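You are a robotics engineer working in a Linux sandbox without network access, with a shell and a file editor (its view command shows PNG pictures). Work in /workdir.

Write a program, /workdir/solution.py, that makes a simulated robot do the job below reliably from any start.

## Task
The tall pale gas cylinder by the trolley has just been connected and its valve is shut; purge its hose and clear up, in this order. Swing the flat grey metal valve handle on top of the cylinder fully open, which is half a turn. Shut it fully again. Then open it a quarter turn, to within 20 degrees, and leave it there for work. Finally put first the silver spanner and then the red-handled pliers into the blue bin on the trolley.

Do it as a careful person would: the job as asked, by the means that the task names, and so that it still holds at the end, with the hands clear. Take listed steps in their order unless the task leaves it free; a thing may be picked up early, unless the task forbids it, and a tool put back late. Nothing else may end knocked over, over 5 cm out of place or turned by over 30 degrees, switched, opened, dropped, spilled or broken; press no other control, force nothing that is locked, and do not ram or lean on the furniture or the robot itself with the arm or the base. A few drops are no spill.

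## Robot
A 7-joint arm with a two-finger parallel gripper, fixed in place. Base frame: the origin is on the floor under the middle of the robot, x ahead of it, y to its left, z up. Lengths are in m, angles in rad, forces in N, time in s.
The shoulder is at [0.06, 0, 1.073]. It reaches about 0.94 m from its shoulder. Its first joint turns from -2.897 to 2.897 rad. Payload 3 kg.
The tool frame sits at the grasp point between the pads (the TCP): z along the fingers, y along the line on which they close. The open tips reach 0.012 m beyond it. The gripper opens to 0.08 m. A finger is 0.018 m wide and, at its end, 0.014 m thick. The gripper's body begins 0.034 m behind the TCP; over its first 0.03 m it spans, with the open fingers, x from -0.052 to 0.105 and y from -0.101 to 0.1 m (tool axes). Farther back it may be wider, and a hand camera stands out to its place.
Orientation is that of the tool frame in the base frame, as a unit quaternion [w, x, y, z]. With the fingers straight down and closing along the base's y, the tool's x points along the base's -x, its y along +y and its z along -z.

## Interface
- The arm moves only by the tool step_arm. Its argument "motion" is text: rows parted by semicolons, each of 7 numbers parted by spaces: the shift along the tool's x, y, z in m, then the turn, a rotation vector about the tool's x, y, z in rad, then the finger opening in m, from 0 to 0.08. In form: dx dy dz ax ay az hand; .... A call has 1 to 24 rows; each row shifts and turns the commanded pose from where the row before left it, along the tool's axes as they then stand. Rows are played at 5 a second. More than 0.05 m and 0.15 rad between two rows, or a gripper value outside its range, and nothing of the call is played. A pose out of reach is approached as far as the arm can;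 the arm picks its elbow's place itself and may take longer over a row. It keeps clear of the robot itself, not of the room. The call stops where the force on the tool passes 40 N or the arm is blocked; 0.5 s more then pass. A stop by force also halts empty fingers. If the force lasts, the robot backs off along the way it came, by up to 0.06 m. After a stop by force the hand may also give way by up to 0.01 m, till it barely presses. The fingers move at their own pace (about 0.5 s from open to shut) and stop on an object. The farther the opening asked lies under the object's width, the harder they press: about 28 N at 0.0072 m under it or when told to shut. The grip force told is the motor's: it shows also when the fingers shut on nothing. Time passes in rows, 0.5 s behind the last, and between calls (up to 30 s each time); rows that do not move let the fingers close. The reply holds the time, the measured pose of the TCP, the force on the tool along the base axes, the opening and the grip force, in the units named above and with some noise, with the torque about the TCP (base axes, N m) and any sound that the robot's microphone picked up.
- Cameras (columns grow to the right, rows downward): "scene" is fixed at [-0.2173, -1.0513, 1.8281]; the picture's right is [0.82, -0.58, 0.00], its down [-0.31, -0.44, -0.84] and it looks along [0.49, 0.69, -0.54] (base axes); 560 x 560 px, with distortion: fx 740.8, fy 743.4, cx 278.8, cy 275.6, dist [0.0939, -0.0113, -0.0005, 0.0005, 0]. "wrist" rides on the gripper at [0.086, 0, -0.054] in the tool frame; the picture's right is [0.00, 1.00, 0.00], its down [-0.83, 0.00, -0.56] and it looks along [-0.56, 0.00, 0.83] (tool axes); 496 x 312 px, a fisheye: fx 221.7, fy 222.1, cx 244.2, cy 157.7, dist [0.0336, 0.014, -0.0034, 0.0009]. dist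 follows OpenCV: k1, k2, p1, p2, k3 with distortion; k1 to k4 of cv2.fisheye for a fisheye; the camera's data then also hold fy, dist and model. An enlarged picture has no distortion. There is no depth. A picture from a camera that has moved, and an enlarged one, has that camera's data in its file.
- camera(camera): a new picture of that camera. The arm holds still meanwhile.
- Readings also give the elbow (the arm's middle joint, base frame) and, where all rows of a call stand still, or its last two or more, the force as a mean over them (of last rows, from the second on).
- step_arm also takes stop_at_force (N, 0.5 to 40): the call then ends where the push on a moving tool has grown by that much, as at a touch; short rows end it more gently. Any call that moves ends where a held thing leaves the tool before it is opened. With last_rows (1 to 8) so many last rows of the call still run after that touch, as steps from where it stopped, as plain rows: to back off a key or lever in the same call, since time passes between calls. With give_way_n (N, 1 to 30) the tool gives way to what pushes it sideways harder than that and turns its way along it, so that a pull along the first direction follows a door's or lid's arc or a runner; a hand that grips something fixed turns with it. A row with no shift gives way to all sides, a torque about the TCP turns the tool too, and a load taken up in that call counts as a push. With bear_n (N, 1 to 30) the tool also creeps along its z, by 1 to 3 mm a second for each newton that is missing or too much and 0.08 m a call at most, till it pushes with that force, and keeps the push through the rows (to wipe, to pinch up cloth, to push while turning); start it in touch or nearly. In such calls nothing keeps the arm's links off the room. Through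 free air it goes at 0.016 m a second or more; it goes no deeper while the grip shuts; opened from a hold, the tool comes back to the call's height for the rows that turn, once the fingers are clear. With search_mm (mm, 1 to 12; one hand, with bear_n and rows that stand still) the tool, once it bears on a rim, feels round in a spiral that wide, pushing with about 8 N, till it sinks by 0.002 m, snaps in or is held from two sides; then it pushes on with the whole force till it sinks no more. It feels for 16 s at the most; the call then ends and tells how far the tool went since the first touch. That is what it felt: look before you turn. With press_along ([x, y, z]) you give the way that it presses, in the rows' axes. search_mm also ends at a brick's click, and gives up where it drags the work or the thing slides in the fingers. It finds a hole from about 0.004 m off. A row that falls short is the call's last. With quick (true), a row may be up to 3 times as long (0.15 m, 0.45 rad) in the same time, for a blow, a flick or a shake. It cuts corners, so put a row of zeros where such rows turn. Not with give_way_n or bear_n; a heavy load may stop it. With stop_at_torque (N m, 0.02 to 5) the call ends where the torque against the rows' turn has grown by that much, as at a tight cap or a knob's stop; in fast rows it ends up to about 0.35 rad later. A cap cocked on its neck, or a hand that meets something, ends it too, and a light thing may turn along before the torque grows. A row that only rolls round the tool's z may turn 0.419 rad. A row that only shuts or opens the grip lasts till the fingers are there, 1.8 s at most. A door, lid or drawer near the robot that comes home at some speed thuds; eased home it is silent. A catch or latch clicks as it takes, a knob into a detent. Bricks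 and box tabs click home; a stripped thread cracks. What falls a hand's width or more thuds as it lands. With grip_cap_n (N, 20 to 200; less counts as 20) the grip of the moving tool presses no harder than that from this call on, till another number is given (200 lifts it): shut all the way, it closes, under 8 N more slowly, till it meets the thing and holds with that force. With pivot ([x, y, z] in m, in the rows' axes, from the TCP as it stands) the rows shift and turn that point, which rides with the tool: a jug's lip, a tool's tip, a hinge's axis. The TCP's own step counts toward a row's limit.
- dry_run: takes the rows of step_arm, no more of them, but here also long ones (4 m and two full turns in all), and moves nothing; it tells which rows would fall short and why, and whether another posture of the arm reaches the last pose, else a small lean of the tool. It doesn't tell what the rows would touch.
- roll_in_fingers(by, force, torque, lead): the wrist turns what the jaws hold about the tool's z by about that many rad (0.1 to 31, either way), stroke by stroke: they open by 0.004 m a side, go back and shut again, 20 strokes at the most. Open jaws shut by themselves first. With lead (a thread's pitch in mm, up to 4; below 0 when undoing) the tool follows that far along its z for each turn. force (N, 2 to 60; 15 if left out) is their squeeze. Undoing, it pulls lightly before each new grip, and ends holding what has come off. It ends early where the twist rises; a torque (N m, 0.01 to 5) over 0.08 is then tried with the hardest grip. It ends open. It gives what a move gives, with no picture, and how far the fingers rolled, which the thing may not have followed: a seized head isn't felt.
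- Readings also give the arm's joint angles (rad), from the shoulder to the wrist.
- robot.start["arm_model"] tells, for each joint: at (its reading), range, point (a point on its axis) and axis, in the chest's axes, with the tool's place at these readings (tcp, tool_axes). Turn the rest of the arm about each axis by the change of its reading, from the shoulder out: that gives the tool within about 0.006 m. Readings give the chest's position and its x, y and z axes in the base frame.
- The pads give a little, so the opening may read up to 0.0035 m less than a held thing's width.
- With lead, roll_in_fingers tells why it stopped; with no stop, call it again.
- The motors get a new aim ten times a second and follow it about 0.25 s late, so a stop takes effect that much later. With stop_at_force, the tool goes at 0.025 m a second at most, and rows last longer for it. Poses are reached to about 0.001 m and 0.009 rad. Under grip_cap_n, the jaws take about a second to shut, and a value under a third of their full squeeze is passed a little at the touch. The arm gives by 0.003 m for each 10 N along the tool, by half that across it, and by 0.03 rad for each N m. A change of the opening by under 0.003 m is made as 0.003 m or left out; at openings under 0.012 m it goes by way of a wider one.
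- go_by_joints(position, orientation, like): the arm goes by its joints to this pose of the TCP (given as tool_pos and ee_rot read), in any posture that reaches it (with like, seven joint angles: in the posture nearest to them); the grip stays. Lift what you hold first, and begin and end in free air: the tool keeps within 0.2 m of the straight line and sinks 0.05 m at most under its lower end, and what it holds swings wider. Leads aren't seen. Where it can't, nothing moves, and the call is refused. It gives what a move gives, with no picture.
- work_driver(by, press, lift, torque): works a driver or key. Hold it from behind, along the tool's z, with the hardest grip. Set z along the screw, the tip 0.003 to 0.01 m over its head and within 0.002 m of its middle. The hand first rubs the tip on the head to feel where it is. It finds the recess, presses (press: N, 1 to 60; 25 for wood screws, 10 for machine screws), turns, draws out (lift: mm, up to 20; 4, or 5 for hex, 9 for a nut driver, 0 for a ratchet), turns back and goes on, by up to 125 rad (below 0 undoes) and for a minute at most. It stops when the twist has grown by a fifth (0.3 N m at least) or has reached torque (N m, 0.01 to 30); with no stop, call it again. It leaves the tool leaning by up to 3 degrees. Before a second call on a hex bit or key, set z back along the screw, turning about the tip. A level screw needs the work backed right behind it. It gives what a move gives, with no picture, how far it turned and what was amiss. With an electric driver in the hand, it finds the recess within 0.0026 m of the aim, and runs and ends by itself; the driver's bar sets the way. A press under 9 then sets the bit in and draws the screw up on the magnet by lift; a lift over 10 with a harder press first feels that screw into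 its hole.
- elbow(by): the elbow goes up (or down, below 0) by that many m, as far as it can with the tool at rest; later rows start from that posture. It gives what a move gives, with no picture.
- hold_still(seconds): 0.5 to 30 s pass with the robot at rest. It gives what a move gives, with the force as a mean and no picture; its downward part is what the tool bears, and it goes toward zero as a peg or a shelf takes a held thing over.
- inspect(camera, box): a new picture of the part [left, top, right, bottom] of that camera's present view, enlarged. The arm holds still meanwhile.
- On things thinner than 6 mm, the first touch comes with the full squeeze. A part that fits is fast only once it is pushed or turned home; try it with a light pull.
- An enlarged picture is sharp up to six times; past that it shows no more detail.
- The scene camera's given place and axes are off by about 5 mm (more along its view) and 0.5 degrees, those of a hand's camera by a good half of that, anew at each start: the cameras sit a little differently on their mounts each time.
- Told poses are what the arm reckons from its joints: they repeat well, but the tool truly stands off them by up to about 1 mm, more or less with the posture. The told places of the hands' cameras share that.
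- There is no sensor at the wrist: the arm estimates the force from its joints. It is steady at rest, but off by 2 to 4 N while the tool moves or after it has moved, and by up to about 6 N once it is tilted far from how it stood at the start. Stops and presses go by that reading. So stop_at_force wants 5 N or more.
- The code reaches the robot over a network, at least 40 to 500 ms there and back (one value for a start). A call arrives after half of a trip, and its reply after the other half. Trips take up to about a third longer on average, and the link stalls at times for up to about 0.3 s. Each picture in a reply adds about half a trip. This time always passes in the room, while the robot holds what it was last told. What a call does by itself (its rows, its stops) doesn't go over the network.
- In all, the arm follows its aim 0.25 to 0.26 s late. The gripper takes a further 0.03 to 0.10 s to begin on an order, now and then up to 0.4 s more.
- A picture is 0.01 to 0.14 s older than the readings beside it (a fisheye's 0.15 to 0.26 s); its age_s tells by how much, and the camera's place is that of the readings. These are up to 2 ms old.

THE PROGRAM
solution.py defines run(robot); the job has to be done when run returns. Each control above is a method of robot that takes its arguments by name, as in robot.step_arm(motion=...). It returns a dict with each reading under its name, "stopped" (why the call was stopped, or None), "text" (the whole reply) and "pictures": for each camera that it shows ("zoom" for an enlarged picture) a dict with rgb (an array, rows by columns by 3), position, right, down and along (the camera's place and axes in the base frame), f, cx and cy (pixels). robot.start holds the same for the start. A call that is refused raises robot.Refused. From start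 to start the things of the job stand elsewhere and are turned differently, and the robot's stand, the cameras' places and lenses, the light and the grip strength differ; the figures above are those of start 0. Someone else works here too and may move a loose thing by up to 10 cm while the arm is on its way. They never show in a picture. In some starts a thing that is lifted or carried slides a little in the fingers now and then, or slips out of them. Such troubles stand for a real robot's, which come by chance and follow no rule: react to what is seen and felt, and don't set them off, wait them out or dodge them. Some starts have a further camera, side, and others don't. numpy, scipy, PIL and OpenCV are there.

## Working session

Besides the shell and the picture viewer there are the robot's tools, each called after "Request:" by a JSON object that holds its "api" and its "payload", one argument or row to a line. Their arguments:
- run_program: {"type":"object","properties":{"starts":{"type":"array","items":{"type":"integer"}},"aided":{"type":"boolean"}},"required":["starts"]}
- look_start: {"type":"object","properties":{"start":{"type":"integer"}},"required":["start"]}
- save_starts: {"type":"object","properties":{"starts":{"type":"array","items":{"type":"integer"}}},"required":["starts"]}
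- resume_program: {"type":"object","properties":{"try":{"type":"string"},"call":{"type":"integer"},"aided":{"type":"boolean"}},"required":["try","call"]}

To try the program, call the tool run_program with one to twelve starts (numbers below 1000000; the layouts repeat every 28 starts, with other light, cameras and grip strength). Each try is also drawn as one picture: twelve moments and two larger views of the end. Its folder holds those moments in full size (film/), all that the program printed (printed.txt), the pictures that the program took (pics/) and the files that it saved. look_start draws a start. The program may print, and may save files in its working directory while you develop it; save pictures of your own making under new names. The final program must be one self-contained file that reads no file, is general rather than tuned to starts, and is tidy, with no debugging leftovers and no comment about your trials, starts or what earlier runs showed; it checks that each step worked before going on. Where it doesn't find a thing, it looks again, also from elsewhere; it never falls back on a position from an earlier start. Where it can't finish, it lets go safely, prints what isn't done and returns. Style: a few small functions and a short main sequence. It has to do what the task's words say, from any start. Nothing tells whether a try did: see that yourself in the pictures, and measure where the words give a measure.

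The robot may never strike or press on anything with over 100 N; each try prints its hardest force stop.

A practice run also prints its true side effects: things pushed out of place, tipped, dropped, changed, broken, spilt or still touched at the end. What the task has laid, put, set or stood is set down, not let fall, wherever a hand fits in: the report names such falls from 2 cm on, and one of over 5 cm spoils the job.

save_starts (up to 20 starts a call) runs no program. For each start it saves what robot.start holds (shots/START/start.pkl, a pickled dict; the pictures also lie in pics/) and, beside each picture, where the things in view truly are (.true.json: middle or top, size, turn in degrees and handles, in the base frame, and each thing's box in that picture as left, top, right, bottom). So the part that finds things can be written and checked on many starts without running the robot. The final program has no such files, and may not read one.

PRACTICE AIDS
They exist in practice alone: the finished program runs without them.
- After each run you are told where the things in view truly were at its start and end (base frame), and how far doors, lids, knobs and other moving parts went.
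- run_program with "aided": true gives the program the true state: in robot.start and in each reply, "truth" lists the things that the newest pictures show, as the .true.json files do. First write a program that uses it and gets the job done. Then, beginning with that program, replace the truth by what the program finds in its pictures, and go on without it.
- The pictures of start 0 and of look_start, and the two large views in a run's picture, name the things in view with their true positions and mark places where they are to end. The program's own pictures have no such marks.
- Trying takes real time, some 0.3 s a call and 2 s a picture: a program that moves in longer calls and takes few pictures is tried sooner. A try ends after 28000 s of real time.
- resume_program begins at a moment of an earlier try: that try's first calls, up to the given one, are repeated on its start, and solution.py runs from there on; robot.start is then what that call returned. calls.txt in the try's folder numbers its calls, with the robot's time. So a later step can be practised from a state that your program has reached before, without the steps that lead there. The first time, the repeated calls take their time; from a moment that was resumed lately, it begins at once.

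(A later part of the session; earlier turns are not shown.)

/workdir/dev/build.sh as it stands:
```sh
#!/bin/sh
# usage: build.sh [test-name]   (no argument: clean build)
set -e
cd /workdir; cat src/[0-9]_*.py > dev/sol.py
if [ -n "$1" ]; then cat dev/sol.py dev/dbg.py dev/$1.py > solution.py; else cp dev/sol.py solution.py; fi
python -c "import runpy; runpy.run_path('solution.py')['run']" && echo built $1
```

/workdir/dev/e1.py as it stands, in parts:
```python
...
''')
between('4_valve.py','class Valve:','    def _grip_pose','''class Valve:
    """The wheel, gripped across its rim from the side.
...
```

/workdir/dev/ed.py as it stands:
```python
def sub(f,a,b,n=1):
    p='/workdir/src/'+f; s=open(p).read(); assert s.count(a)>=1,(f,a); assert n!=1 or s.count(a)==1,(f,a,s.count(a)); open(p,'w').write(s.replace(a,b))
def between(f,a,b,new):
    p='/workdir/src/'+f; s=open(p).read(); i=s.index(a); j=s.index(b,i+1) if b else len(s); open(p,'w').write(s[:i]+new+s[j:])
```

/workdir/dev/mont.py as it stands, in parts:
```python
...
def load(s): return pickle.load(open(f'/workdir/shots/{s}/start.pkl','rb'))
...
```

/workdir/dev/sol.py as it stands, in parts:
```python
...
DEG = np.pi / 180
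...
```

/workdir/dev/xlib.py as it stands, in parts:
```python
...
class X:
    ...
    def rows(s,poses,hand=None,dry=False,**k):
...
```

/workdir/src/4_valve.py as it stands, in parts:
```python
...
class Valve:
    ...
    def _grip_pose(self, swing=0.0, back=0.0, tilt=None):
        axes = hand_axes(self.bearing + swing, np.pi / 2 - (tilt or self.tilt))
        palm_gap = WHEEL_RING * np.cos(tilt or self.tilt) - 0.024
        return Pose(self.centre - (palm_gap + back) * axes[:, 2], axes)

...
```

```bash
cd /workdir/dev; python - <<'E'
from ed import *
sub('4_valve.py','self.tilt) - 0.024','self.tilt) - 0.0215')
E
cd ..; dev/build.sh t6; cat > dev/q3.py <<'E'
import pickle,sys,glob,numpy as np
from sol import *
np.set_printoptions(precision=1,suppress=True,linewidth=200)
for d in sorted(glob.glob(f'/workdir/runs/{sys.argv[1]}_*')):
    c=None; rows=[]; last=0
    for n,k,r in pickle.load(open(d+'/log.pkl','rb')):
        for t in r.get('truth',[]):
            if 'valve' in t['name']: c=np.array(t['centre']); now=t['now']
        if k=='step_arm' and c is not None:
            A=Rotation.from_quat(np.roll(r['ee_rot'],-1)).as_matrix()
            o=(np.array(r['tool_pos'])-c)@A*1000
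            if o[2]>-20: rows.append([*o,-np.arcsin(A[2,2])/DEG,r['grip_width']*1000,np.linalg.norm(r['wrist_force']),now-last,r['wrist_torque'][2]])
            last=now
    R=np.array(rows); op=R[:,4]>78
    print(d[-12:],c*100,'ti %.0f'%R[0,3],'n',len(R),'min',R[1:,:3].min(0),'max',R[1:,:3].max(0),'w %.1f'%R[:,4].min(),'f %.0f'%R[:,5].max(),'drag %.1f'%abs(R[op,6]).max(),'tq %.2f %.2f'%(np.median(abs(R[abs(R[:,6])>15,7])),abs(R[:,7]).max()))
E
```

```text
built t6
```

Request:
{"api": "run_program", "payload": {
  "starts": [106,108,57,100,101,102,103,104,105,107,109,110],
  "aided": true
}}

```text
start 106: the program ran to its end; ended at 322 s after 154 calls; force stops 0; side effects: none; picture: runs/042_start106/film.png
truly, at the start (base frame, m): gas cylinder valve middle [0.1, -0.844, 1.391], turned to 0.0 degrees (shut 0.0, open 180.0); spanner middle [0.292, -0.39, 0.853], turned 62.0 degrees; parts bin middle [0.62, -0.119, 0.911], turned 68.0 degrees; pliers middle [0.44, -0.371, 0.857], turned 88.0 degrees
truly, at the end (base frame, m): gas cylinder valve middle [0.1, -0.844, 1.391], turned to 88.6 degrees (shut 0.0, open 180.0); spanner middle [0.292, -0.39, 0.853], turned 62.0 degrees; parts bin middle [0.62, -0.119, 0.911], turned 68.0 degrees; pliers middle [0.44, -0.371, 0.857], turned 88.0 degrees
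truly, parts that move: gas cylinder valve turns from 0 (shut) to 180 (open) degrees: 0 at the start, 0 to 180 on the way, 88.6 at the end
purge_hose ! #154

start 108: the program ran to its end; ended at 259 s after 142 calls; force stops 0; side effects: none; picture: runs/042_start108/film.png
truly, at the start (base frame, m): gas cylinder valve middle [0.15, -0.844, 1.391], turned to 0.0 degrees (shut 0.0, open 180.0); spanner middle [0.493, -0.187, 0.853], turned 48.0 degrees; parts bin middle [0.48, 0.041, 0.911], turned 123.0 degrees; pliers middle [0.465, -0.362, 0.857], turned 4.0 degrees
truly, at the end (base frame, m): gas cylinder valve middle [0.15, -0.844, 1.391], turned to 88.6 degrees (shut 0.0, open 180.0); spanner middle [0.493, -0.187, 0.853], turned 48.0 degrees; parts bin middle [0.48, 0.041, 0.911], turned 123.0 degrees; pliers middle [0.465, -0.362, 0.857], turned 4.0 degrees
truly, parts that move: gas cylinder valve turns from 0 (shut) to 180 (open) degrees: 0 at the start, 0 to 180 on the way, 88.6 at the end
purge_hose ! #142

start 57: the program ran to its end; ended at 297 s after 154 calls; force stops 0; side effects: none; picture: runs/042_start57/film.png
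truly, at the start (base frame, m): gas cylinder valve middle [0.1, -0.844, 1.391], turned to 0.0 degrees (shut 0.0, open 180.0); spanner middle [0.574, -0.401, 0.853], turned -59.0 degrees; parts bin middle [0.536, -0.096, 0.911], turned -4.0 degrees; pliers middle [0.386, -0.329, 0.857], turned -58.0 degrees
truly, at the end (base frame, m): gas cylinder valve middle [0.1, -0.844, 1.391], turned to 89.9 degrees (shut 0.0, open 180.0); spanner middle [0.574, -0.401, 0.853], turned -59.0 degrees; parts bin middle [0.536, -0.096, 0.911], turned -4.0 degrees; pliers middle [0.386, -0.329, 0.857], turned -58.0 degrees
truly, parts that move: gas cylinder valve turns from 0 (shut) to 180 (open) degrees: 0 at the start, 0 to 180 on the way, 89.9 at the end
purge_hose ! #154

start 100: the program ran to its end; ended at 281 s after 154 calls; force stops 0; side effects: none; picture: runs/042_start100/film.png
truly, at the start (base frame, m): gas cylinder valve middle [0.703, -0.42, 1.391], turned to 0.0 degrees (shut 0.0, open 180.0); spanner middle [0.594, 0.069, 0.853], turned -18.0 degrees; parts bin middle [0.244, 0.274, 0.911], turned -2.0 degrees; pliers middle [0.435, -0.006, 0.857], turned -37.0 degrees
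truly, at the end (base frame, m): gas cylinder valve middle [0.703, -0.42, 1.391], turned to 89.4 degrees (shut 0.0, open 180.0); spanner middle [0.594, 0.069, 0.853], turned -18.0 degrees; parts bin middle [0.244, 0.274, 0.911], turned -2.0 degrees; pliers middle [0.435, -0.006, 0.857], turned -37.0 degrees
truly, parts that move: gas cylinder valve turns from 0 (shut) to 180 (open) degrees: 0 at the start, 0 to 180 on the way, 89.4 at the end
purge_hose ! #154

start 101: the program ran to its end; ended at 285 s after 148 calls; force stops 0; side effects: none; picture: runs/042_start101/film.png
truly, at the start (base frame, m): gas cylinder valve middle [0.668, -0.456, 1.391], turned to 0.0 degrees (shut 0.0, open 180.0); spanner middle [0.687, 0.159, 0.853], turned -65.0 degrees; parts bin middle [0.477, 0.496, 0.911], turned -3.0 degrees; pliers middle [0.451, 0.136, 0.857], turned -60.0 degrees
truly, at the end (base frame, m): gas cylinder valve middle [0.668, -0.456, 1.391], turned to 89.9 degrees (shut 0.0, open 180.0); spanner middle [0.687, 0.159, 0.853], turned -65.0 degrees; parts bin middle [0.477, 0.496, 0.911], turned -3.0 degrees; pliers middle [0.451, 0.136, 0.857], turned -60.0 degrees
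truly, parts that move: gas cylinder valve turns from 0 (shut) to 180 (open) degrees: 0 at the start, 0 to 180 on the way, 89.9 at the end
purge_hose ! #148

start 102: the program ran to its end; ended at 250 s after 142 calls; force stops 0; side effects: none; picture: runs/042_start102/film.png
truly, at the start (base frame, m): gas cylinder valve middle [0.703, -0.42, 1.391], turned to 0.0 degrees (shut 0.0, open 180.0); spanner middle [0.591, 0.187, 0.853], turned -52.0 degrees; parts bin middle [0.285, 0.383, 0.911], turned -155.0 degrees; pliers middle [0.474, 0.115, 0.857], turned -39.0 degrees
truly, at the end (base frame, m): gas cylinder valve middle [0.703, -0.42, 1.391], turned to 90.1 degrees (shut 0.0, open 180.0); spanner middle [0.591, 0.187, 0.853], turned -52.0 degrees; parts bin middle [0.285, 0.383, 0.911], turned -155.0 degrees; pliers middle [0.474, 0.115, 0.857], turned -39.0 degrees
truly, parts that move: gas cylinder valve turns from 0 (shut) to 180 (open) degrees: 0 at the start, 0 to 180 on the way, 90.1 at the end
purge_hose ! #142

start 103: the program ran to its end; ended at 276 s after 160 calls; force stops 0; side effects: none; picture: runs/042_start103/film.png
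truly, at the start (base frame, m): gas cylinder valve middle [0.703, -0.42, 1.391], turned to 0.0 degrees (shut 0.0, open 180.0); spanner middle [0.629, 0.307, 0.853], turned -68.0 degrees; parts bin middle [0.489, 0.551, 0.911], turned 160.0 degrees; pliers middle [0.551, 0.198, 0.857], turned 135.0 degrees
truly, at the end (base frame, m): gas cylinder valve middle [0.703, -0.42, 1.391], turned to 89.6 degrees (shut 0.0, open 180.0); spanner middle [0.629, 0.307, 0.853], turned -68.0 degrees; parts bin middle [0.489, 0.551, 0.911], turned 160.0 degrees; pliers middle [0.551, 0.198, 0.857], turned 135.0 degrees
truly, parts that move: gas cylinder valve turns from 0 (shut) to 180 (open) degrees: 0 at the start, 0 to 180 on the way, 89.6 at the end
purge_hose ! #160

start 104: the program ran to its end; ended at 283 s after 160 calls; force stops 0; side effects: none; picture: runs/042_start104/film.png
truly, at the start (base frame, m): gas cylinder valve middle [0.668, -0.456, 1.391], turned to 0.0 degrees (shut 0.0, open 180.0); spanner middle [0.53, 0.15, 0.853], turned 9.0 degrees; parts bin middle [0.338, 0.356, 0.911], turned 48.0 degrees; pliers middle [0.505, -0.051, 0.857], turned -60.0 degrees
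truly, at the end (base frame, m): gas cylinder valve middle [0.668, -0.456, 1.391], turned to 90.3 degrees (shut 0.0, open 180.0); spanner middle [0.53, 0.15, 0.853], turned 9.0 degrees; parts bin middle [0.338, 0.356, 0.911], turned 48.0 degrees; pliers middle [0.505, -0.051, 0.857], turned -60.0 degrees
truly, parts that move: gas cylinder valve turns from 0 (shut) to 180 (open) degrees: 0 at the start, 0 to 180 on the way, 90.3 at the end
purge_hose ! #160

start 105: the program ran to its end; ended at 267 s after 148 calls; force stops 0; side effects: none; picture: runs/042_start105/film.png
truly, at the start (base frame, m): gas cylinder valve middle [0.668, -0.456, 1.391], turned to 0.0 degrees (shut 0.0, open 180.0); spanner middle [0.693, 0.219, 0.853], turned -42.0 degrees; parts bin middle [0.571, 0.503, 0.911], turned -26.0 degrees; pliers middle [0.519, 0.129, 0.857], turned -53.0 degrees
truly, at the end (base frame, m): gas cylinder valve middle [0.668, -0.456, 1.391], turned to 89.3 degrees (shut 0.0, open 180.0); spanner middle [0.693, 0.219, 0.853], turned -42.0 degrees; parts bin middle [0.571, 0.503, 0.911], turned -26.0 degrees; pliers middle [0.519, 0.129, 0.857], turned -53.0 degrees
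truly, parts that move: gas cylinder valve turns from 0 (shut) to 180 (open) degrees: 0 at the start, 0 to 180 on the way, 89.3 at the end
purge_hose ! #148

start 107: the program ran to its end; ended at 259 s after 148 calls; force stops 0; side effects: none; picture: runs/042_start107/film.png
truly, at the start (base frame, m): gas cylinder valve middle [0.526, -0.456, 1.391], turned to 0.0 degrees (shut 0.0, open 180.0); spanner middle [0.373, 0.228, 0.853], turned 163.0 degrees; parts bin middle [0.161, 0.325, 0.911], turned -134.0 degrees; pliers middle [0.368, 0.092, 0.857], turned 134.0 degrees
truly, at the end (base frame, m): gas cylinder valve middle [0.526, -0.456, 1.391], turned to 86.4 degrees (shut 0.0, open 180.0); spanner middle [0.373, 0.228, 0.853], turned 163.0 degrees; parts bin middle [0.161, 0.325, 0.911], turned -134.0 degrees; pliers middle [0.368, 0.092, 0.857], turned 134.0 degrees
truly, parts that move: gas cylinder valve turns from 0 (shut) to 180 (open) degrees: 0 at the start, 0 to 180 on the way, 86.4 at the end
purge_hose ! #148

start 109: the program ran to its end; ended at 287 s after 154 calls; force stops 0; side effects: none; picture: runs/042_start109/film.png
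truly, at the start (base frame, m): gas cylinder valve middle [0.844, 0.2, 1.391], turned to 0.0 degrees (shut 0.0, open 180.0); spanner middle [0.384, 0.361, 0.853], turned -4.0 degrees; parts bin middle [-0.006, 0.414, 0.911], turned 79.0 degrees; pliers middle [0.205, 0.346, 0.857], turned -121.0 degrees
truly, at the end (base frame, m): gas cylinder valve middle [0.844, 0.2, 1.391], turned to 89.2 degrees (shut 0.0, open 180.0); spanner middle [0.384, 0.361, 0.853], turned -4.0 degrees; parts bin middle [-0.006, 0.414, 0.911], turned 79.0 degrees; pliers middle [0.205, 0.346, 0.857], turned -121.0 degrees
truly, parts that move: gas cylinder valve turns from 0 (shut) to 180 (open) degrees: 0 at the start, 0 to 180 on the way, 89.2 at the end
purge_hose ! #154

start 110: the program ran to its end; ended at 316 s after 160 calls; force stops 0; side effects: none; picture: runs/042_start110/film.png
truly, at the start (base frame, m): gas cylinder valve middle [0.703, -0.42, 1.391], turned to 0.0 degrees (shut 0.0, open 180.0); spanner middle [0.65, 0.192, 0.853], turned 155.0 degrees; parts bin middle [0.532, 0.421, 0.911], turned -121.0 degrees; pliers middle [0.534, 0.182, 0.857], turned 135.0 degrees
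truly, at the end (base frame, m): gas cylinder valve middle [0.703, -0.42, 1.391], turned to 90.1 degrees (shut 0.0, open 180.0); spanner middle [0.65, 0.192, 0.853], turned 155.0 degrees; parts bin middle [0.532, 0.421, 0.911], turned -121.0 degrees; pliers middle [0.534, 0.182, 0.857], turned 135.0 degrees
truly, parts that move: gas cylinder valve turns from 0 (shut) to 180 (open) degrees: 0 at the start, 0 to 180 on the way, 90.1 at the end
purge_hose ! #160
```

```bash
cd /workdir/dev; python q3.py 042
```

```text
042_start100 [ 70.3 -42.  139.1] ti 45 n 91 min [-2.1 -0.6 -1.7] max [2.9 1.4 2.9] w 68.4 f 12 drag 0.1 tq 0.15 1.26
042_start101 [ 66.8 -45.6 139.1] ti 45 n 87 min [-1.3 -1.3 -2.6] max [0.8 1.4 1. ] w 68.4 f 8 drag 0.3 tq 0.25 2.60
042_start102 [ 70.3 -42.  139.1] ti 45 n 83 min [-0.1 -0.2 -1.3] max [1.8 1.6 1.4] w 68.5 f 6 drag 0.2 tq 0.19 1.74
042_start103 [ 70.3 -42.  139.1] ti 45 n 95 min [-1.2 -0.4 -2.5] max [2.6 1.6 2.2] w 68.6 f 9 drag 0.2 tq 0.18 0.81
042_start104 [ 66.8 -45.6 139.1] ti 45 n 95 min [-1.9 -1.7 -3.7] max [1.6 1.6 3.5] w 68.5 f 11 drag 0.2 tq 0.15 0.91
042_start105 [ 66.8 -45.6 139.1] ti 45 n 87 min [-1.6 -1.2 -2. ] max [0.8 0.5 0.6] w 68.5 f 10 drag 0.2 tq 0.21 1.74
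042_start106 [ 10.  -84.4 139.1] ti 25 n 91 min [-1.4 -2.5 -7.9] max [ 1.9  1.8 -2.9] w 68.6 f 8 drag 0.3 tq 0.21 2.01
042_start107 [ 52.6 -45.6 139.1] ti 45 n 87 min [-1.2 -2.1 -1.6] max [1.2 0.4 0.8] w 68.5 f 6 drag 0.2 tq 0.21 1.34
042_start108 [ 15.  -84.4 139.1] ti 25 n 83 min [-0.8 -0.9 -8.3] max [ 1.4  2.  -3.9] w 68.8 f 8 drag 0.2 tq 0.17 1.67
042_start109 [ 84.4  20.  139.1] ti 35 n 91 min [-1.2 -1.2 -5.1] max [ 1.7  0.7 -1.8] w 68.5 f 8 drag 0.3 tq 0.22 1.15
042_start110 [ 70.3 -42.  139.1] ti 45 n 95 min [-1.2 -1.  -2.2] max [1.8 2.1 2.8] w 68.4 f 9 drag 0.2 tq 0.18 0.55
/042_start57 [ 10.  -84.4 139.1] ti 30 n 91 min [-3.  -1.8 -8.4] max [ 3.5  2.1 -1.8] w 68.4 f 13 drag 0.1 tq 0.20 1.77
```

```bash
cd /workdir; dev/build.sh; cp solution.py dev/sol_v2_clean.py; awk 'length>100' solution.py; python -m pyflakes solution.py 2>&1 | head; grep -n "truth\|open(\|print" solution.py
```

```text
built
python3.13: No module named pyflakes
1191:        print(f"Not done: {', '.join(left)} ({reason}).")
```

Request:
{"api": "run_program", "payload": {
  "starts": [112,113,114,115,116,117,118,119,120,121,122,123]
}}

```text
start 112: the program ran to its end; ended at 453 s after 227 calls; force stops 0; side effects: none; picture: runs/043_start112/film.png
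truly, at the start (base frame, m): gas cylinder valve middle [0.15, -0.744, 1.391], turned to 0.0 degrees (shut 0.0, open 180.0); spanner middle [0.549, -0.26, 0.853], turned 29.0 degrees; parts bin middle [0.403, 0.156, 0.911], turned -40.0 degrees; pliers middle [0.369, -0.274, 0.857], turned -107.0 degrees
truly, at the end (base frame, m): gas cylinder valve middle [0.15, -0.744, 1.391], turned to 88.7 degrees (shut 0.0, open 180.0); spanner middle [0.446, 0.207, 0.909], turned -40.0 degrees; parts bin middle [0.403, 0.156, 0.911], turned -40.0 degrees; pliers middle [0.383, 0.135, 0.909], turned -40.0 degrees
truly, parts that move: gas cylinder valve turns from 0 (shut) to 180 (open) degrees: 0 at the start, 0 to 180 on the way, 88.7 at the end

start 113: the program ran to its end; ended at 534 s after 263 calls; force stops 0; side effects: none; picture: runs/043_start113/film.png
truly, at the start (base frame, m): gas cylinder valve middle [0.1, -0.844, 1.391], turned to 0.0 degrees (shut 0.0, open 180.0); spanner middle [0.574, -0.401, 0.853], turned -59.0 degrees; parts bin middle [0.536, -0.096, 0.911], turned -4.0 degrees; pliers middle [0.386, -0.329, 0.857], turned -58.0 degrees
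truly, at the end (base frame, m): gas cylinder valve middle [0.1, -0.844, 1.391], turned to 88.2 degrees (shut 0.0, open 180.0); spanner middle [0.54, -0.025, 0.909], turned -2.0 degrees; parts bin middle [0.537, -0.096, 0.911], turned -4.0 degrees; pliers middle [0.533, -0.121, 0.909], turned -3.0 degrees
truly, parts that move: gas cylinder valve turns from 0 (shut) to 180 (open) degrees: 0 at the start, 0 to 180 on the way, 88.2 at the end

start 114: the program ran to its end; ended at 572 s after 266 calls; force stops 0; side effects: none; picture: runs/043_start114/film.png
truly, at the start (base frame, m): gas cylinder valve middle [0.526, -0.385, 1.391], turned to 0.0 degrees (shut 0.0, open 180.0); spanner middle [0.446, 0.378, 0.853], turned 137.0 degrees; parts bin middle [0.301, 0.596, 0.911], turned 105.0 degrees; pliers middle [0.436, 0.274, 0.857], turned 140.0 degrees
truly, at the end (base frame, m): gas cylinder valve middle [0.526, -0.385, 1.391], turned to 89.9 degrees (shut 0.0, open 180.0); spanner middle [0.236, 0.579, 0.909], turned 106.0 degrees; parts bin middle [0.301, 0.598, 0.911], turned 106.0 degrees; pliers middle [0.326, 0.603, 0.909], turned 110.0 degrees
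truly, parts that move: gas cylinder valve turns from 0 (shut) to 180 (open) degrees: 0 at the start, 0 to 180 on the way, 89.9 at the end

start 115: the program ran to its end; ended at 711 s after 336 calls; force stops 0; side effects: none; picture: runs/043_start115/film.png
truly, at the start (base frame, m): gas cylinder valve middle [0.794, 0.1, 1.391], turned to 0.0 degrees (shut 0.0, open 180.0); spanner middle [0.306, 0.463, 0.853], turned 173.0 degrees; parts bin middle [0.083, 0.692, 0.911], turned 62.0 degrees; pliers middle [0.044, 0.319, 0.857], turned 50.0 degrees
truly, at the end (base frame, m): gas cylinder valve middle [0.794, 0.1, 1.391], turned to 89.6 degrees (shut 0.0, open 180.0); spanner middle [0.024, 0.724, 0.909], turned -116.0 degrees; parts bin middle [0.083, 0.692, 0.911], turned 62.0 degrees; pliers middle [0.093, 0.688, 0.909], turned -114.0 degrees
truly, parts that move: gas cylinder valve turns from 0 (shut) to 180 (open) degrees: 0 at the start, 0 to 180 on the way, 89.6 at the end

start 116: the program ran to its end; ended at 622 s after 299 calls; force stops 1, the hardest at 40 N; side effects: none; picture: runs/043_start116/film.png
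truly, at the start (base frame, m): gas cylinder valve middle [0.894, 0.25, 1.391], turned to 0.0 degrees (shut 0.0, open 180.0); spanner middle [0.42, 0.49, 0.853], turned -143.0 degrees; parts bin middle [0.19, 0.572, 0.911], turned 64.0 degrees; pliers middle [0.349, 0.356, 0.857], turned -180.0 degrees
truly, at the end (base frame, m): gas cylinder valve middle [0.894, 0.25, 1.391], turned to 88.3 degrees (shut 0.0, open 180.0); spanner middle [0.131, 0.601, 0.909], turned -115.0 degrees; parts bin middle [0.19, 0.571, 0.911], turned 64.0 degrees; pliers middle [0.2, 0.568, 0.909], turned -116.0 degrees
truly, parts that move: gas cylinder valve turns from 0 (shut) to 180 (open) degrees: 0 at the start, 0 to 180 on the way, 88.3 at the end

start 117: the program ran to its end; ended at 600 s after 294 calls; force stops 0; side effects: none; picture: runs/043_start117/film.png
truly, at the start (base frame, m): gas cylinder valve middle [0.703, -0.42, 1.391], turned to 0.0 degrees (shut 0.0, open 180.0); spanner middle [0.43, 0.088, 0.853], turned -130.0 degrees; parts bin middle [0.429, 0.401, 0.911], turned -76.0 degrees; pliers middle [0.622, 0.169, 0.857], turned 121.0 degrees
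truly, at the end (base frame, m): gas cylinder valve middle [0.703, -0.42, 1.391], turned to 89.1 degrees (shut 0.0, open 180.0); spanner middle [0.494, 0.417, 0.909], turned 104.0 degrees; parts bin middle [0.429, 0.402, 0.911], turned -76.0 degrees; pliers middle [0.42, 0.398, 0.909], turned 107.0 degrees
truly, parts that move: gas cylinder valve turns from 0 (shut) to 180 (open) degrees: 0 at the start, 0 to 180 on the way, 89.1 at the end

start 118: the program ran to its end; ended at 529 s after 262 calls; force stops 0; side effects: none; picture: runs/043_start118/film.png
truly, at the start (base frame, m): gas cylinder valve middle [0.15, -0.844, 1.391], turned to 0.0 degrees (shut 0.0, open 180.0); spanner middle [0.475, -0.349, 0.853], turned 63.0 degrees; parts bin middle [0.474, -0.014, 0.911], turned -133.0 degrees; pliers middle [0.36, -0.39, 0.857], turned 99.0 degrees
truly, at the end (base frame, m): gas cylinder valve middle [0.15, -0.844, 1.391], turned to 90.7 degrees (shut 0.0, open 180.0); spanner middle [0.524, -0.062, 0.909], turned 48.0 degrees; parts bin middle [0.474, -0.014, 0.911], turned -133.0 degrees; pliers middle [0.467, -0.01, 0.909], turned 47.0 degrees
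truly, parts that move: gas cylinder valve turns from 0 (shut) to 180 (open) degrees: 0 at the start, 0 to 180 on the way, 90.7 at the end

start 119: the program ran to its end; ended at 751 s after 313 calls; force stops 0; side effects: none; picture: runs/043_start119/film.png
truly, at the start (base frame, m): gas cylinder valve middle [0.632, -0.42, 1.391], turned to 0.0 degrees (shut 0.0, open 180.0); spanner middle [0.406, 0.131, 0.853], turned -80.0 degrees; parts bin middle [0.306, 0.457, 0.911], turned 13.0 degrees; pliers middle [0.484, 0.231, 0.857], turned 156.0 degrees
truly, at the end (base frame, m): gas cylinder valve middle [0.632, -0.42, 1.391], turned to 89.5 degrees (shut 0.0, open 180.0); spanner middle [0.292, 0.501, 0.908], turned -174.0 degrees; parts bin middle [0.302, 0.458, 0.911], turned 13.0 degrees; pliers middle [0.306, 0.451, 0.908], turned -163.0 degrees
truly, parts that move: gas cylinder valve turns from 0 (shut) to 180 (open) degrees: 0 at the start, 0 to 180 on the way, 89.5 at the end

start 120: the program ran to its end; ended at 581 s after 279 calls; force stops 0; side effects: none; picture: runs/043_start120/film.png
truly, at the start (base frame, m): gas cylinder valve middle [0.632, -0.42, 1.391], turned to 0.0 degrees (shut 0.0, open 180.0); spanner middle [0.704, 0.257, 0.853], turned -29.0 degrees; parts bin middle [0.412, 0.64, 0.911], turned -109.0 degrees; pliers middle [0.313, 0.344, 0.857], turned 101.0 degrees
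truly, at the end (base frame, m): gas cylinder valve middle [0.632, -0.42, 1.391], turned to 89.3 degrees (shut 0.0, open 180.0); spanner middle [0.475, 0.611, 0.909], turned -108.0 degrees; parts bin middle [0.412, 0.634, 0.911], turned -110.0 degrees; pliers middle [0.39, 0.644, 0.909], turned -110.0 degrees
truly, parts that move: gas cylinder valve turns from 0 (shut) to 180 (open) degrees: 0 at the start, 0 to 180 on the way, 89.3 at the end

start 121: the program ran to its end; ended at 496 s after 257 calls; force stops 0; side effects: none; picture: runs/043_start121/film.png
truly, at the start (base frame, m): gas cylinder valve middle [0.632, -0.42, 1.391], turned to 0.0 degrees (shut 0.0, open 180.0); spanner middle [0.573, 0.247, 0.853], turned -27.0 degrees; parts bin middle [0.252, 0.45, 0.911], turned 17.0 degrees; pliers middle [0.505, 0.114, 0.857], turned 56.0 degrees
truly, at the end (base frame, m): gas cylinder valve middle [0.632, -0.42, 1.391], turned to 89.2 degrees (shut 0.0, open 180.0); spanner middle [0.235, 0.514, 0.909], turned -161.0 degrees; parts bin middle [0.254, 0.451, 0.911], turned 17.0 degrees; pliers middle [0.26, 0.425, 0.908], turned 22.0 degrees
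truly, parts that move: gas cylinder valve turns from 0 (shut) to 180 (open) degrees: 0 at the start, 0 to 180 on the way, 89.2 at the end

start 122: the program ran to its end; ended at 446 s after 232 calls; force stops 0; side effects: none; picture: runs/043_start122/film.png
truly, at the start (base frame, m): gas cylinder valve middle [0.632, -0.491, 1.391], turned to 0.0 degrees (shut 0.0, open 180.0); spanner middle [0.491, -0.004, 0.853], turned -45.0 degrees; parts bin middle [0.385, 0.477, 0.911], turned -50.0 degrees; pliers middle [0.441, 0.139, 0.857], turned 49.0 degrees
truly, at the end (base frame, m): gas cylinder valve middle [0.632, -0.491, 1.391], turned to 88.4 degrees (shut 0.0, open 180.0); spanner middle [0.436, 0.521, 0.909], turned 129.0 degrees; parts bin middle [0.383, 0.479, 0.911], turned -51.0 degrees; pliers middle [0.379, 0.474, 0.909], turned 133.0 degrees
truly, parts that move: gas cylinder valve turns from 0 (shut) to 180 (open) degrees: 0 at the start, 0 to 180 on the way, 88.4 at the end

start 123: the program ran to its end; ended at 532 s after 245 calls; force stops 0; side effects: none; picture: runs/043_start123/film.png
truly, at the start (base frame, m): gas cylinder valve middle [0.668, -0.456, 1.391], turned to 0.0 degrees (shut 0.0, open 180.0); spanner middle [0.651, 0.245, 0.853], turned -14.0 degrees; parts bin middle [0.499, 0.537, 0.911], turned 65.0 degrees; pliers middle [0.412, 0.339, 0.857], turned 119.0 degrees
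truly, at the end (base frame, m): gas cylinder valve middle [0.668, -0.456, 1.391], turned to 90.7 degrees (shut 0.0, open 180.0); spanner middle [0.439, 0.56, 0.909], turned -116.0 degrees; parts bin middle [0.497, 0.53, 0.911], turned 63.0 degrees; pliers middle [0.506, 0.528, 0.909], turned -113.0 degrees
truly, parts that move: gas cylinder valve turns from 0 (shut) to 180 (open) degrees: 0 at the start, 0 to 180 on the way, 90.7 at the end
```

View /workdir/runs/043_start116/film.png

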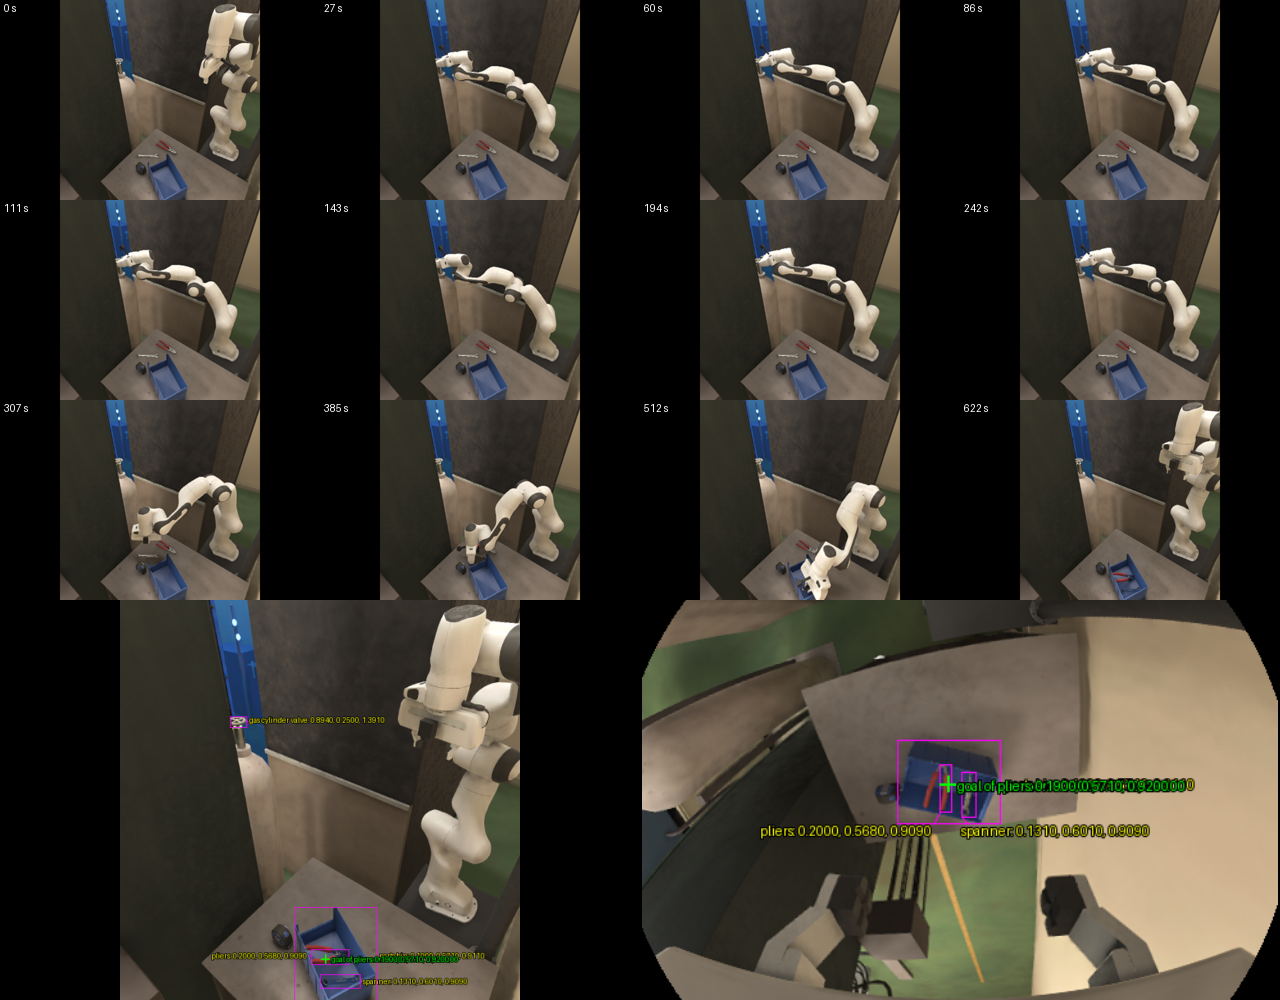

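```bash
cd /workdir; wc -c runs/043_*/printed.txt; ls runs/043_start116 runs/043_start116/film; grep -n -i "stop" runs/043_start116/calls.txt | cut -c1-200 | head -30
```

```text
0 runs/043_start112/printed.txt
0 runs/043_start113/printed.txt
0 runs/043_start114/printed.txt
0 runs/043_start115/printed.txt
0 runs/043_start116/printed.txt
0 runs/043_start117/printed.txt
0 runs/043_start118/printed.txt
0 runs/043_start119/printed.txt
0 runs/043_start120/printed.txt
0 runs/043_start121/printed.txt
0 runs/043_start122/printed.txt
0 runs/043_start123/printed.txt
0 total
runs/043_start116:
calls.txt
film
film.png
pics
printed.txt
solution.py

runs/043_start116/film:
00_0s.png
01_27s.png
02_60s.png
03_86s.png
04_111s.png
05_143s.png
06_194s.png
07_242s.png
08_307s.png
09_385s.png
10_512s.png
11_622s.png
```

Request:
{"api": "run_program", "payload": {
  "starts": [124,125,126,127,128,129,130,131,132,133,134,135]
}}

```text
start 124: the program ran to its end; ended at 762 s after 334 calls; force stops 0; side effects: none; picture: runs/044_start124/film.png
truly, at the start (base frame, m): gas cylinder valve middle [0.703, -0.42, 1.391], turned to 0.0 degrees (shut 0.0, open 180.0); spanner middle [0.566, 0.044, 0.853], turned 152.0 degrees; parts bin middle [0.258, 0.445, 0.911], turned 158.0 degrees; pliers middle [0.38, 0.108, 0.857], turned -142.0 degrees
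truly, at the end (base frame, m): gas cylinder valve middle [0.703, -0.42, 1.391], turned to 90.1 degrees (shut 0.0, open 180.0); spanner middle [0.232, 0.383, 0.909], turned -21.0 degrees; parts bin middle [0.259, 0.445, 0.911], turned 157.0 degrees; pliers middle [0.261, 0.454, 0.91], turned -22.0 degrees
truly, parts that move: gas cylinder valve turns from 0 (shut) to 180 (open) degrees: 0 at the start, 0 to 180 on the way, 90.1 at the end

start 125: the program ran to its end; ended at 723 s after 318 calls; force stops 0; side effects: none; picture: runs/044_start125/film.png
truly, at the start (base frame, m): gas cylinder valve middle [0.668, -0.456, 1.391], turned to 0.0 degrees (shut 0.0, open 180.0); spanner middle [0.703, 0.218, 0.853], turned 133.0 degrees; parts bin middle [0.534, 0.424, 0.911], turned 28.0 degrees; pliers middle [0.53, 0.082, 0.857], turned 126.0 degrees
truly, at the end (base frame, m): gas cylinder valve middle [0.668, -0.456, 1.391], turned to 89.5 degrees (shut 0.0, open 180.0); spanner middle [0.274, 0.496, 0.853], turned 47.0 degrees; parts bin middle [0.534, 0.424, 0.911], turned 28.0 degrees; pliers middle [0.54, 0.417, 0.908], turned -146.0 degrees
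truly, parts that move: gas cylinder valve turns from 0 (shut) to 180 (open) degrees: 0 at the start, 0 to 180 on the way, 89.5 at the end

start 126: the program ran to its end; ended at 501 s after 257 calls; force stops 0; side effects: none; picture: runs/044_start126/film.png
truly, at the start (base frame, m): gas cylinder valve middle [0.597, -0.456, 1.391], turned to 0.0 degrees (shut 0.0, open 180.0); spanner middle [0.619, 0.175, 0.853], turned 82.0 degrees; parts bin middle [0.339, 0.536, 0.911], turned -25.0 degrees; pliers middle [0.478, 0.231, 0.857], turned 44.0 degrees
truly, at the end (base frame, m): gas cylinder valve middle [0.597, -0.456, 1.391], turned to 88.3 degrees (shut 0.0, open 180.0); spanner middle [0.367, 0.595, 0.909], turned 155.0 degrees; parts bin middle [0.338, 0.536, 0.911], turned -26.0 degrees; pliers middle [0.335, 0.528, 0.909], turned 156.0 degrees
truly, parts that move: gas cylinder valve turns from 0 (shut) to 180 (open) degrees: 0 at the start, 0 to 180 on the way, 88.3 at the end

start 127: the program ran to its end; ended at 657 s after 277 calls; force stops 0; side effects: none; picture: runs/044_start127/film.png
truly, at the start (base frame, m): gas cylinder valve middle [0.632, -0.42, 1.391], turned to 0.0 degrees (shut 0.0, open 180.0); spanner middle [0.461, 0.137, 0.853], turned -40.0 degrees; parts bin middle [0.21, 0.549, 0.911], turned -164.0 degrees; pliers middle [0.375, 0.031, 0.857], turned 109.0 degrees
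truly, at the end (base frame, m): gas cylinder valve middle [0.632, -0.42, 1.391], turned to 90.0 degrees (shut 0.0, open 180.0); spanner middle [0.229, 0.486, 0.909], turned 17.0 degrees; parts bin middle [0.212, 0.551, 0.911], turned -164.0 degrees; pliers middle [0.208, 0.558, 0.909], turned 17.0 degrees
truly, parts that move: gas cylinder valve turns from 0 (shut) to 180 (open) degrees: 0 at the start, 0 to 180 on the way, 90 at the end

start 128: the program ran to its end; ended at 511 s after 246 calls; force stops 0; side effects: none; picture: runs/044_start128/film.png
truly, at the start (base frame, m): gas cylinder valve middle [0.703, -0.42, 1.391], turned to 0.0 degrees (shut 0.0, open 180.0); spanner middle [0.594, 0.069, 0.853], turned -18.0 degrees; parts bin middle [0.244, 0.274, 0.911], turned -2.0 degrees; pliers middle [0.435, -0.006, 0.857], turned -37.0 degrees
truly, at the end (base frame, m): gas cylinder valve middle [0.703, -0.42, 1.391], turned to 90.3 degrees (shut 0.0, open 180.0); spanner middle [0.248, 0.341, 0.909], turned -1.0 degrees; parts bin middle [0.248, 0.273, 0.911], turned -1.0 degrees; pliers middle [0.245, 0.243, 0.909], turned 1.0 degrees
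truly, parts that move: gas cylinder valve turns from 0 (shut) to 180 (open) degrees: 0 at the start, 0 to 180 on the way, 90.3 at the end

start 129: the program ran to its end; ended at 466 s after 233 calls; force stops 0; side effects: none; picture: runs/044_start129/film.png
truly, at the start (base frame, m): gas cylinder valve middle [0.668, -0.456, 1.391], turned to 0.0 degrees (shut 0.0, open 180.0); spanner middle [0.687, 0.159, 0.853], turned -65.0 degrees; parts bin middle [0.477, 0.496, 0.911], turned -3.0 degrees; pliers middle [0.451, 0.136, 0.857], turned -60.0 degrees
truly, at the end (base frame, m): gas cylinder valve middle [0.668, -0.456, 1.391], turned to 90.0 degrees (shut 0.0, open 180.0); spanner middle [0.48, 0.563, 0.909], turned 177.0 degrees; parts bin middle [0.474, 0.496, 0.911], turned -4.0 degrees; pliers middle [0.476, 0.489, 0.909], turned 177.0 degrees
truly, parts that move: gas cylinder valve turns from 0 (shut) to 180 (open) degrees: 0 at the start, 0 to 180 on the way, 90 at the end

start 130: the program ran to its end; ended at 729 s after 311 calls; force stops 0; side effects: none; picture: runs/044_start130/film.png
truly, at the start (base frame, m): gas cylinder valve middle [0.703, -0.42, 1.391], turned to 0.0 degrees (shut 0.0, open 180.0); spanner middle [0.591, 0.187, 0.853], turned -52.0 degrees; parts bin middle [0.285, 0.383, 0.911], turned -155.0 degrees; pliers middle [0.474, 0.115, 0.857], turned -39.0 degrees
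truly, at the end (base frame, m): gas cylinder valve middle [0.703, -0.42, 1.391], turned to 90.3 degrees (shut 0.0, open 180.0); spanner middle [0.314, 0.324, 0.909], turned 25.0 degrees; parts bin middle [0.288, 0.385, 0.911], turned -156.0 degrees; pliers middle [0.278, 0.39, 0.915], turned 23.0 degrees
truly, parts that move: gas cylinder valve turns from 0 (shut) to 180 (open) degrees: 0 at the start, 0 to 180 on the way, 90.3 at the end

start 131: the program ran to its end; ended at 455 s after 235 calls; force stops 0; side effects: none; picture: runs/044_start131/film.png
truly, at the start (base frame, m): gas cylinder valve middle [0.703, -0.42, 1.391], turned to 0.0 degrees (shut 0.0, open 180.0); spanner middle [0.629, 0.307, 0.853], turned -68.0 degrees; parts bin middle [0.489, 0.551, 0.911], turned 160.0 degrees; pliers middle [0.551, 0.198, 0.857], turned 135.0 degrees
truly, at the end (base frame, m): gas cylinder valve middle [0.703, -0.42, 1.391], turned to 89.6 degrees (shut 0.0, open 180.0); spanner middle [0.466, 0.488, 0.909], turned -19.0 degrees; parts bin middle [0.49, 0.551, 0.911], turned 160.0 degrees; pliers middle [0.49, 0.558, 0.909], turned -19.0 degrees
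truly, parts that move: gas cylinder valve turns from 0 (shut) to 180 (open) degrees: 0 at the start, 0 to 180 on the way, 89.6 at the end

start 132: the program ran to its end; ended at 503 s after 252 calls; force stops 1, the hardest at 40 N; side effects: none; picture: runs/044_start132/film.png
truly, at the start (base frame, m): gas cylinder valve middle [0.668, -0.456, 1.391], turned to 0.0 degrees (shut 0.0, open 180.0); spanner middle [0.53, 0.15, 0.853], turned 9.0 degrees; parts bin middle [0.338, 0.356, 0.911], turned 48.0 degrees; pliers middle [0.505, -0.051, 0.857], turned -60.0 degrees
truly, at the end (base frame, m): gas cylinder valve middle [0.668, -0.456, 1.391], turned to 89.8 degrees (shut 0.0, open 180.0); spanner middle [0.287, 0.402, 0.909], turned 48.0 degrees; parts bin middle [0.338, 0.356, 0.911], turned 48.0 degrees; pliers middle [0.359, 0.335, 0.909], turned 49.0 degrees
truly, parts that move: gas cylinder valve turns from 0 (shut) to 180 (open) degrees: 0 at the start, 0 to 180 on the way, 89.8 at the end

start 133: the program ran to its end; ended at 682 s after 279 calls; force stops 0; side effects: none; picture: runs/044_start133/film.png
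truly, at the start (base frame, m): gas cylinder valve middle [0.668, -0.456, 1.391], turned to 0.0 degrees (shut 0.0, open 180.0); spanner middle [0.693, 0.219, 0.853], turned -42.0 degrees; parts bin middle [0.571, 0.503, 0.911], turned -26.0 degrees; pliers middle [0.519, 0.129, 0.857], turned -53.0 degrees
truly, at the end (base frame, m): gas cylinder valve middle [0.668, -0.456, 1.391], turned to 89.2 degrees (shut 0.0, open 180.0); spanner middle [0.602, 0.563, 0.909], turned 154.0 degrees; parts bin middle [0.571, 0.503, 0.911], turned -27.0 degrees; pliers middle [0.569, 0.495, 0.909], turned 154.0 degrees
truly, parts that move: gas cylinder valve turns from 0 (shut) to 180 (open) degrees: 0 at the start, 0 to 180 on the way, 89.2 at the end

start 134: the program ran to its end; ended at 890 s after 409 calls; force stops 0; side effects: none; picture: runs/044_start134/film.png
truly, at the start (base frame, m): gas cylinder valve middle [0.1, -0.844, 1.391], turned to 0.0 degrees (shut 0.0, open 180.0); spanner middle [0.292, -0.39, 0.853], turned 62.0 degrees; parts bin middle [0.62, -0.119, 0.911], turned 68.0 degrees; pliers middle [0.44, -0.371, 0.857], turned 88.0 degrees
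truly, at the end (base frame, m): gas cylinder valve middle [0.1, -0.844, 1.391], turned to 90.6 degrees (shut 0.0, open 180.0); spanner middle [0.556, -0.095, 0.909], turned -113.0 degrees; parts bin middle [0.619, -0.122, 0.911], turned 67.0 degrees; pliers middle [0.626, -0.123, 0.909], turned -110.0 degrees
truly, parts that move: gas cylinder valve turns from 0 (shut) to 180 (open) degrees: 0 at the start, 0 to 180 on the way, 90.6 at the end

start 135: the program ran to its end; ended at 575 s after 262 calls; force stops 0; side effects: none; picture: runs/044_start135/film.png
truly, at the start (base frame, m): gas cylinder valve middle [0.526, -0.456, 1.391], turned to 0.0 degrees (shut 0.0, open 180.0); spanner middle [0.373, 0.228, 0.853], turned 163.0 degrees; parts bin middle [0.161, 0.325, 0.911], turned -134.0 degrees; pliers middle [0.368, 0.092, 0.857], turned 134.0 degrees
truly, at the end (base frame, m): gas cylinder valve middle [0.526, -0.456, 1.391], turned to 89.4 degrees (shut 0.0, open 180.0); spanner middle [0.208, 0.278, 0.909], turned 47.0 degrees; parts bin middle [0.161, 0.325, 0.911], turned -135.0 degrees; pliers middle [0.154, 0.33, 0.909], turned 46.0 degrees
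truly, parts that move: gas cylinder valve turns from 0 (shut) to 180 (open) degrees: 0 at the start, 0 to 180 on the way, 89.4 at the end
```

```bash
cd /workdir; wc -c runs/044_*/printed.txt; head -30 runs/043_start116/calls.txt
```

```text
0 runs/044_start124/printed.txt
0 runs/044_start125/printed.txt
0 runs/044_start126/printed.txt
0 runs/044_start127/printed.txt
0 runs/044_start128/printed.txt
0 runs/044_start129/printed.txt
0 runs/044_start130/printed.txt
0 runs/044_start131/printed.txt
0 runs/044_start132/printed.txt
0 runs/044_start133/printed.txt
0 runs/044_start134/printed.txt
0 runs/044_start135/printed.txt
0 total
1 1.2 s hold_still
2 1.3 s camera
3 9.5 s go_by_joints
4 10.6 s hold_still
5 10.7 s inspect
6 11.8 s hold_still
7 11.8 s inspect
8 14.9 s go_by_joints
9 15.8 s step_arm
10 16.9 s hold_still
11 17.0 s inspect
12 18.3 s step_arm
13 19.4 s hold_still
14 19.5 s inspect
15 20.6 s hold_still
16 20.6 s inspect
17 21.7 s step_arm
18 27.1 s step_arm
19 27.9 s step_arm
20 30.0 s step_arm
21 31.8 s step_arm
22 35.6 s step_arm
23 37.4 s step_arm
24 38.4 s hold_still
25 38.5 s inspect
26 42.4 s step_arm
27 44.2 s step_arm
28 48.0 s step_arm
29 49.8 s step_arm
30 50.9 s hold_still
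```

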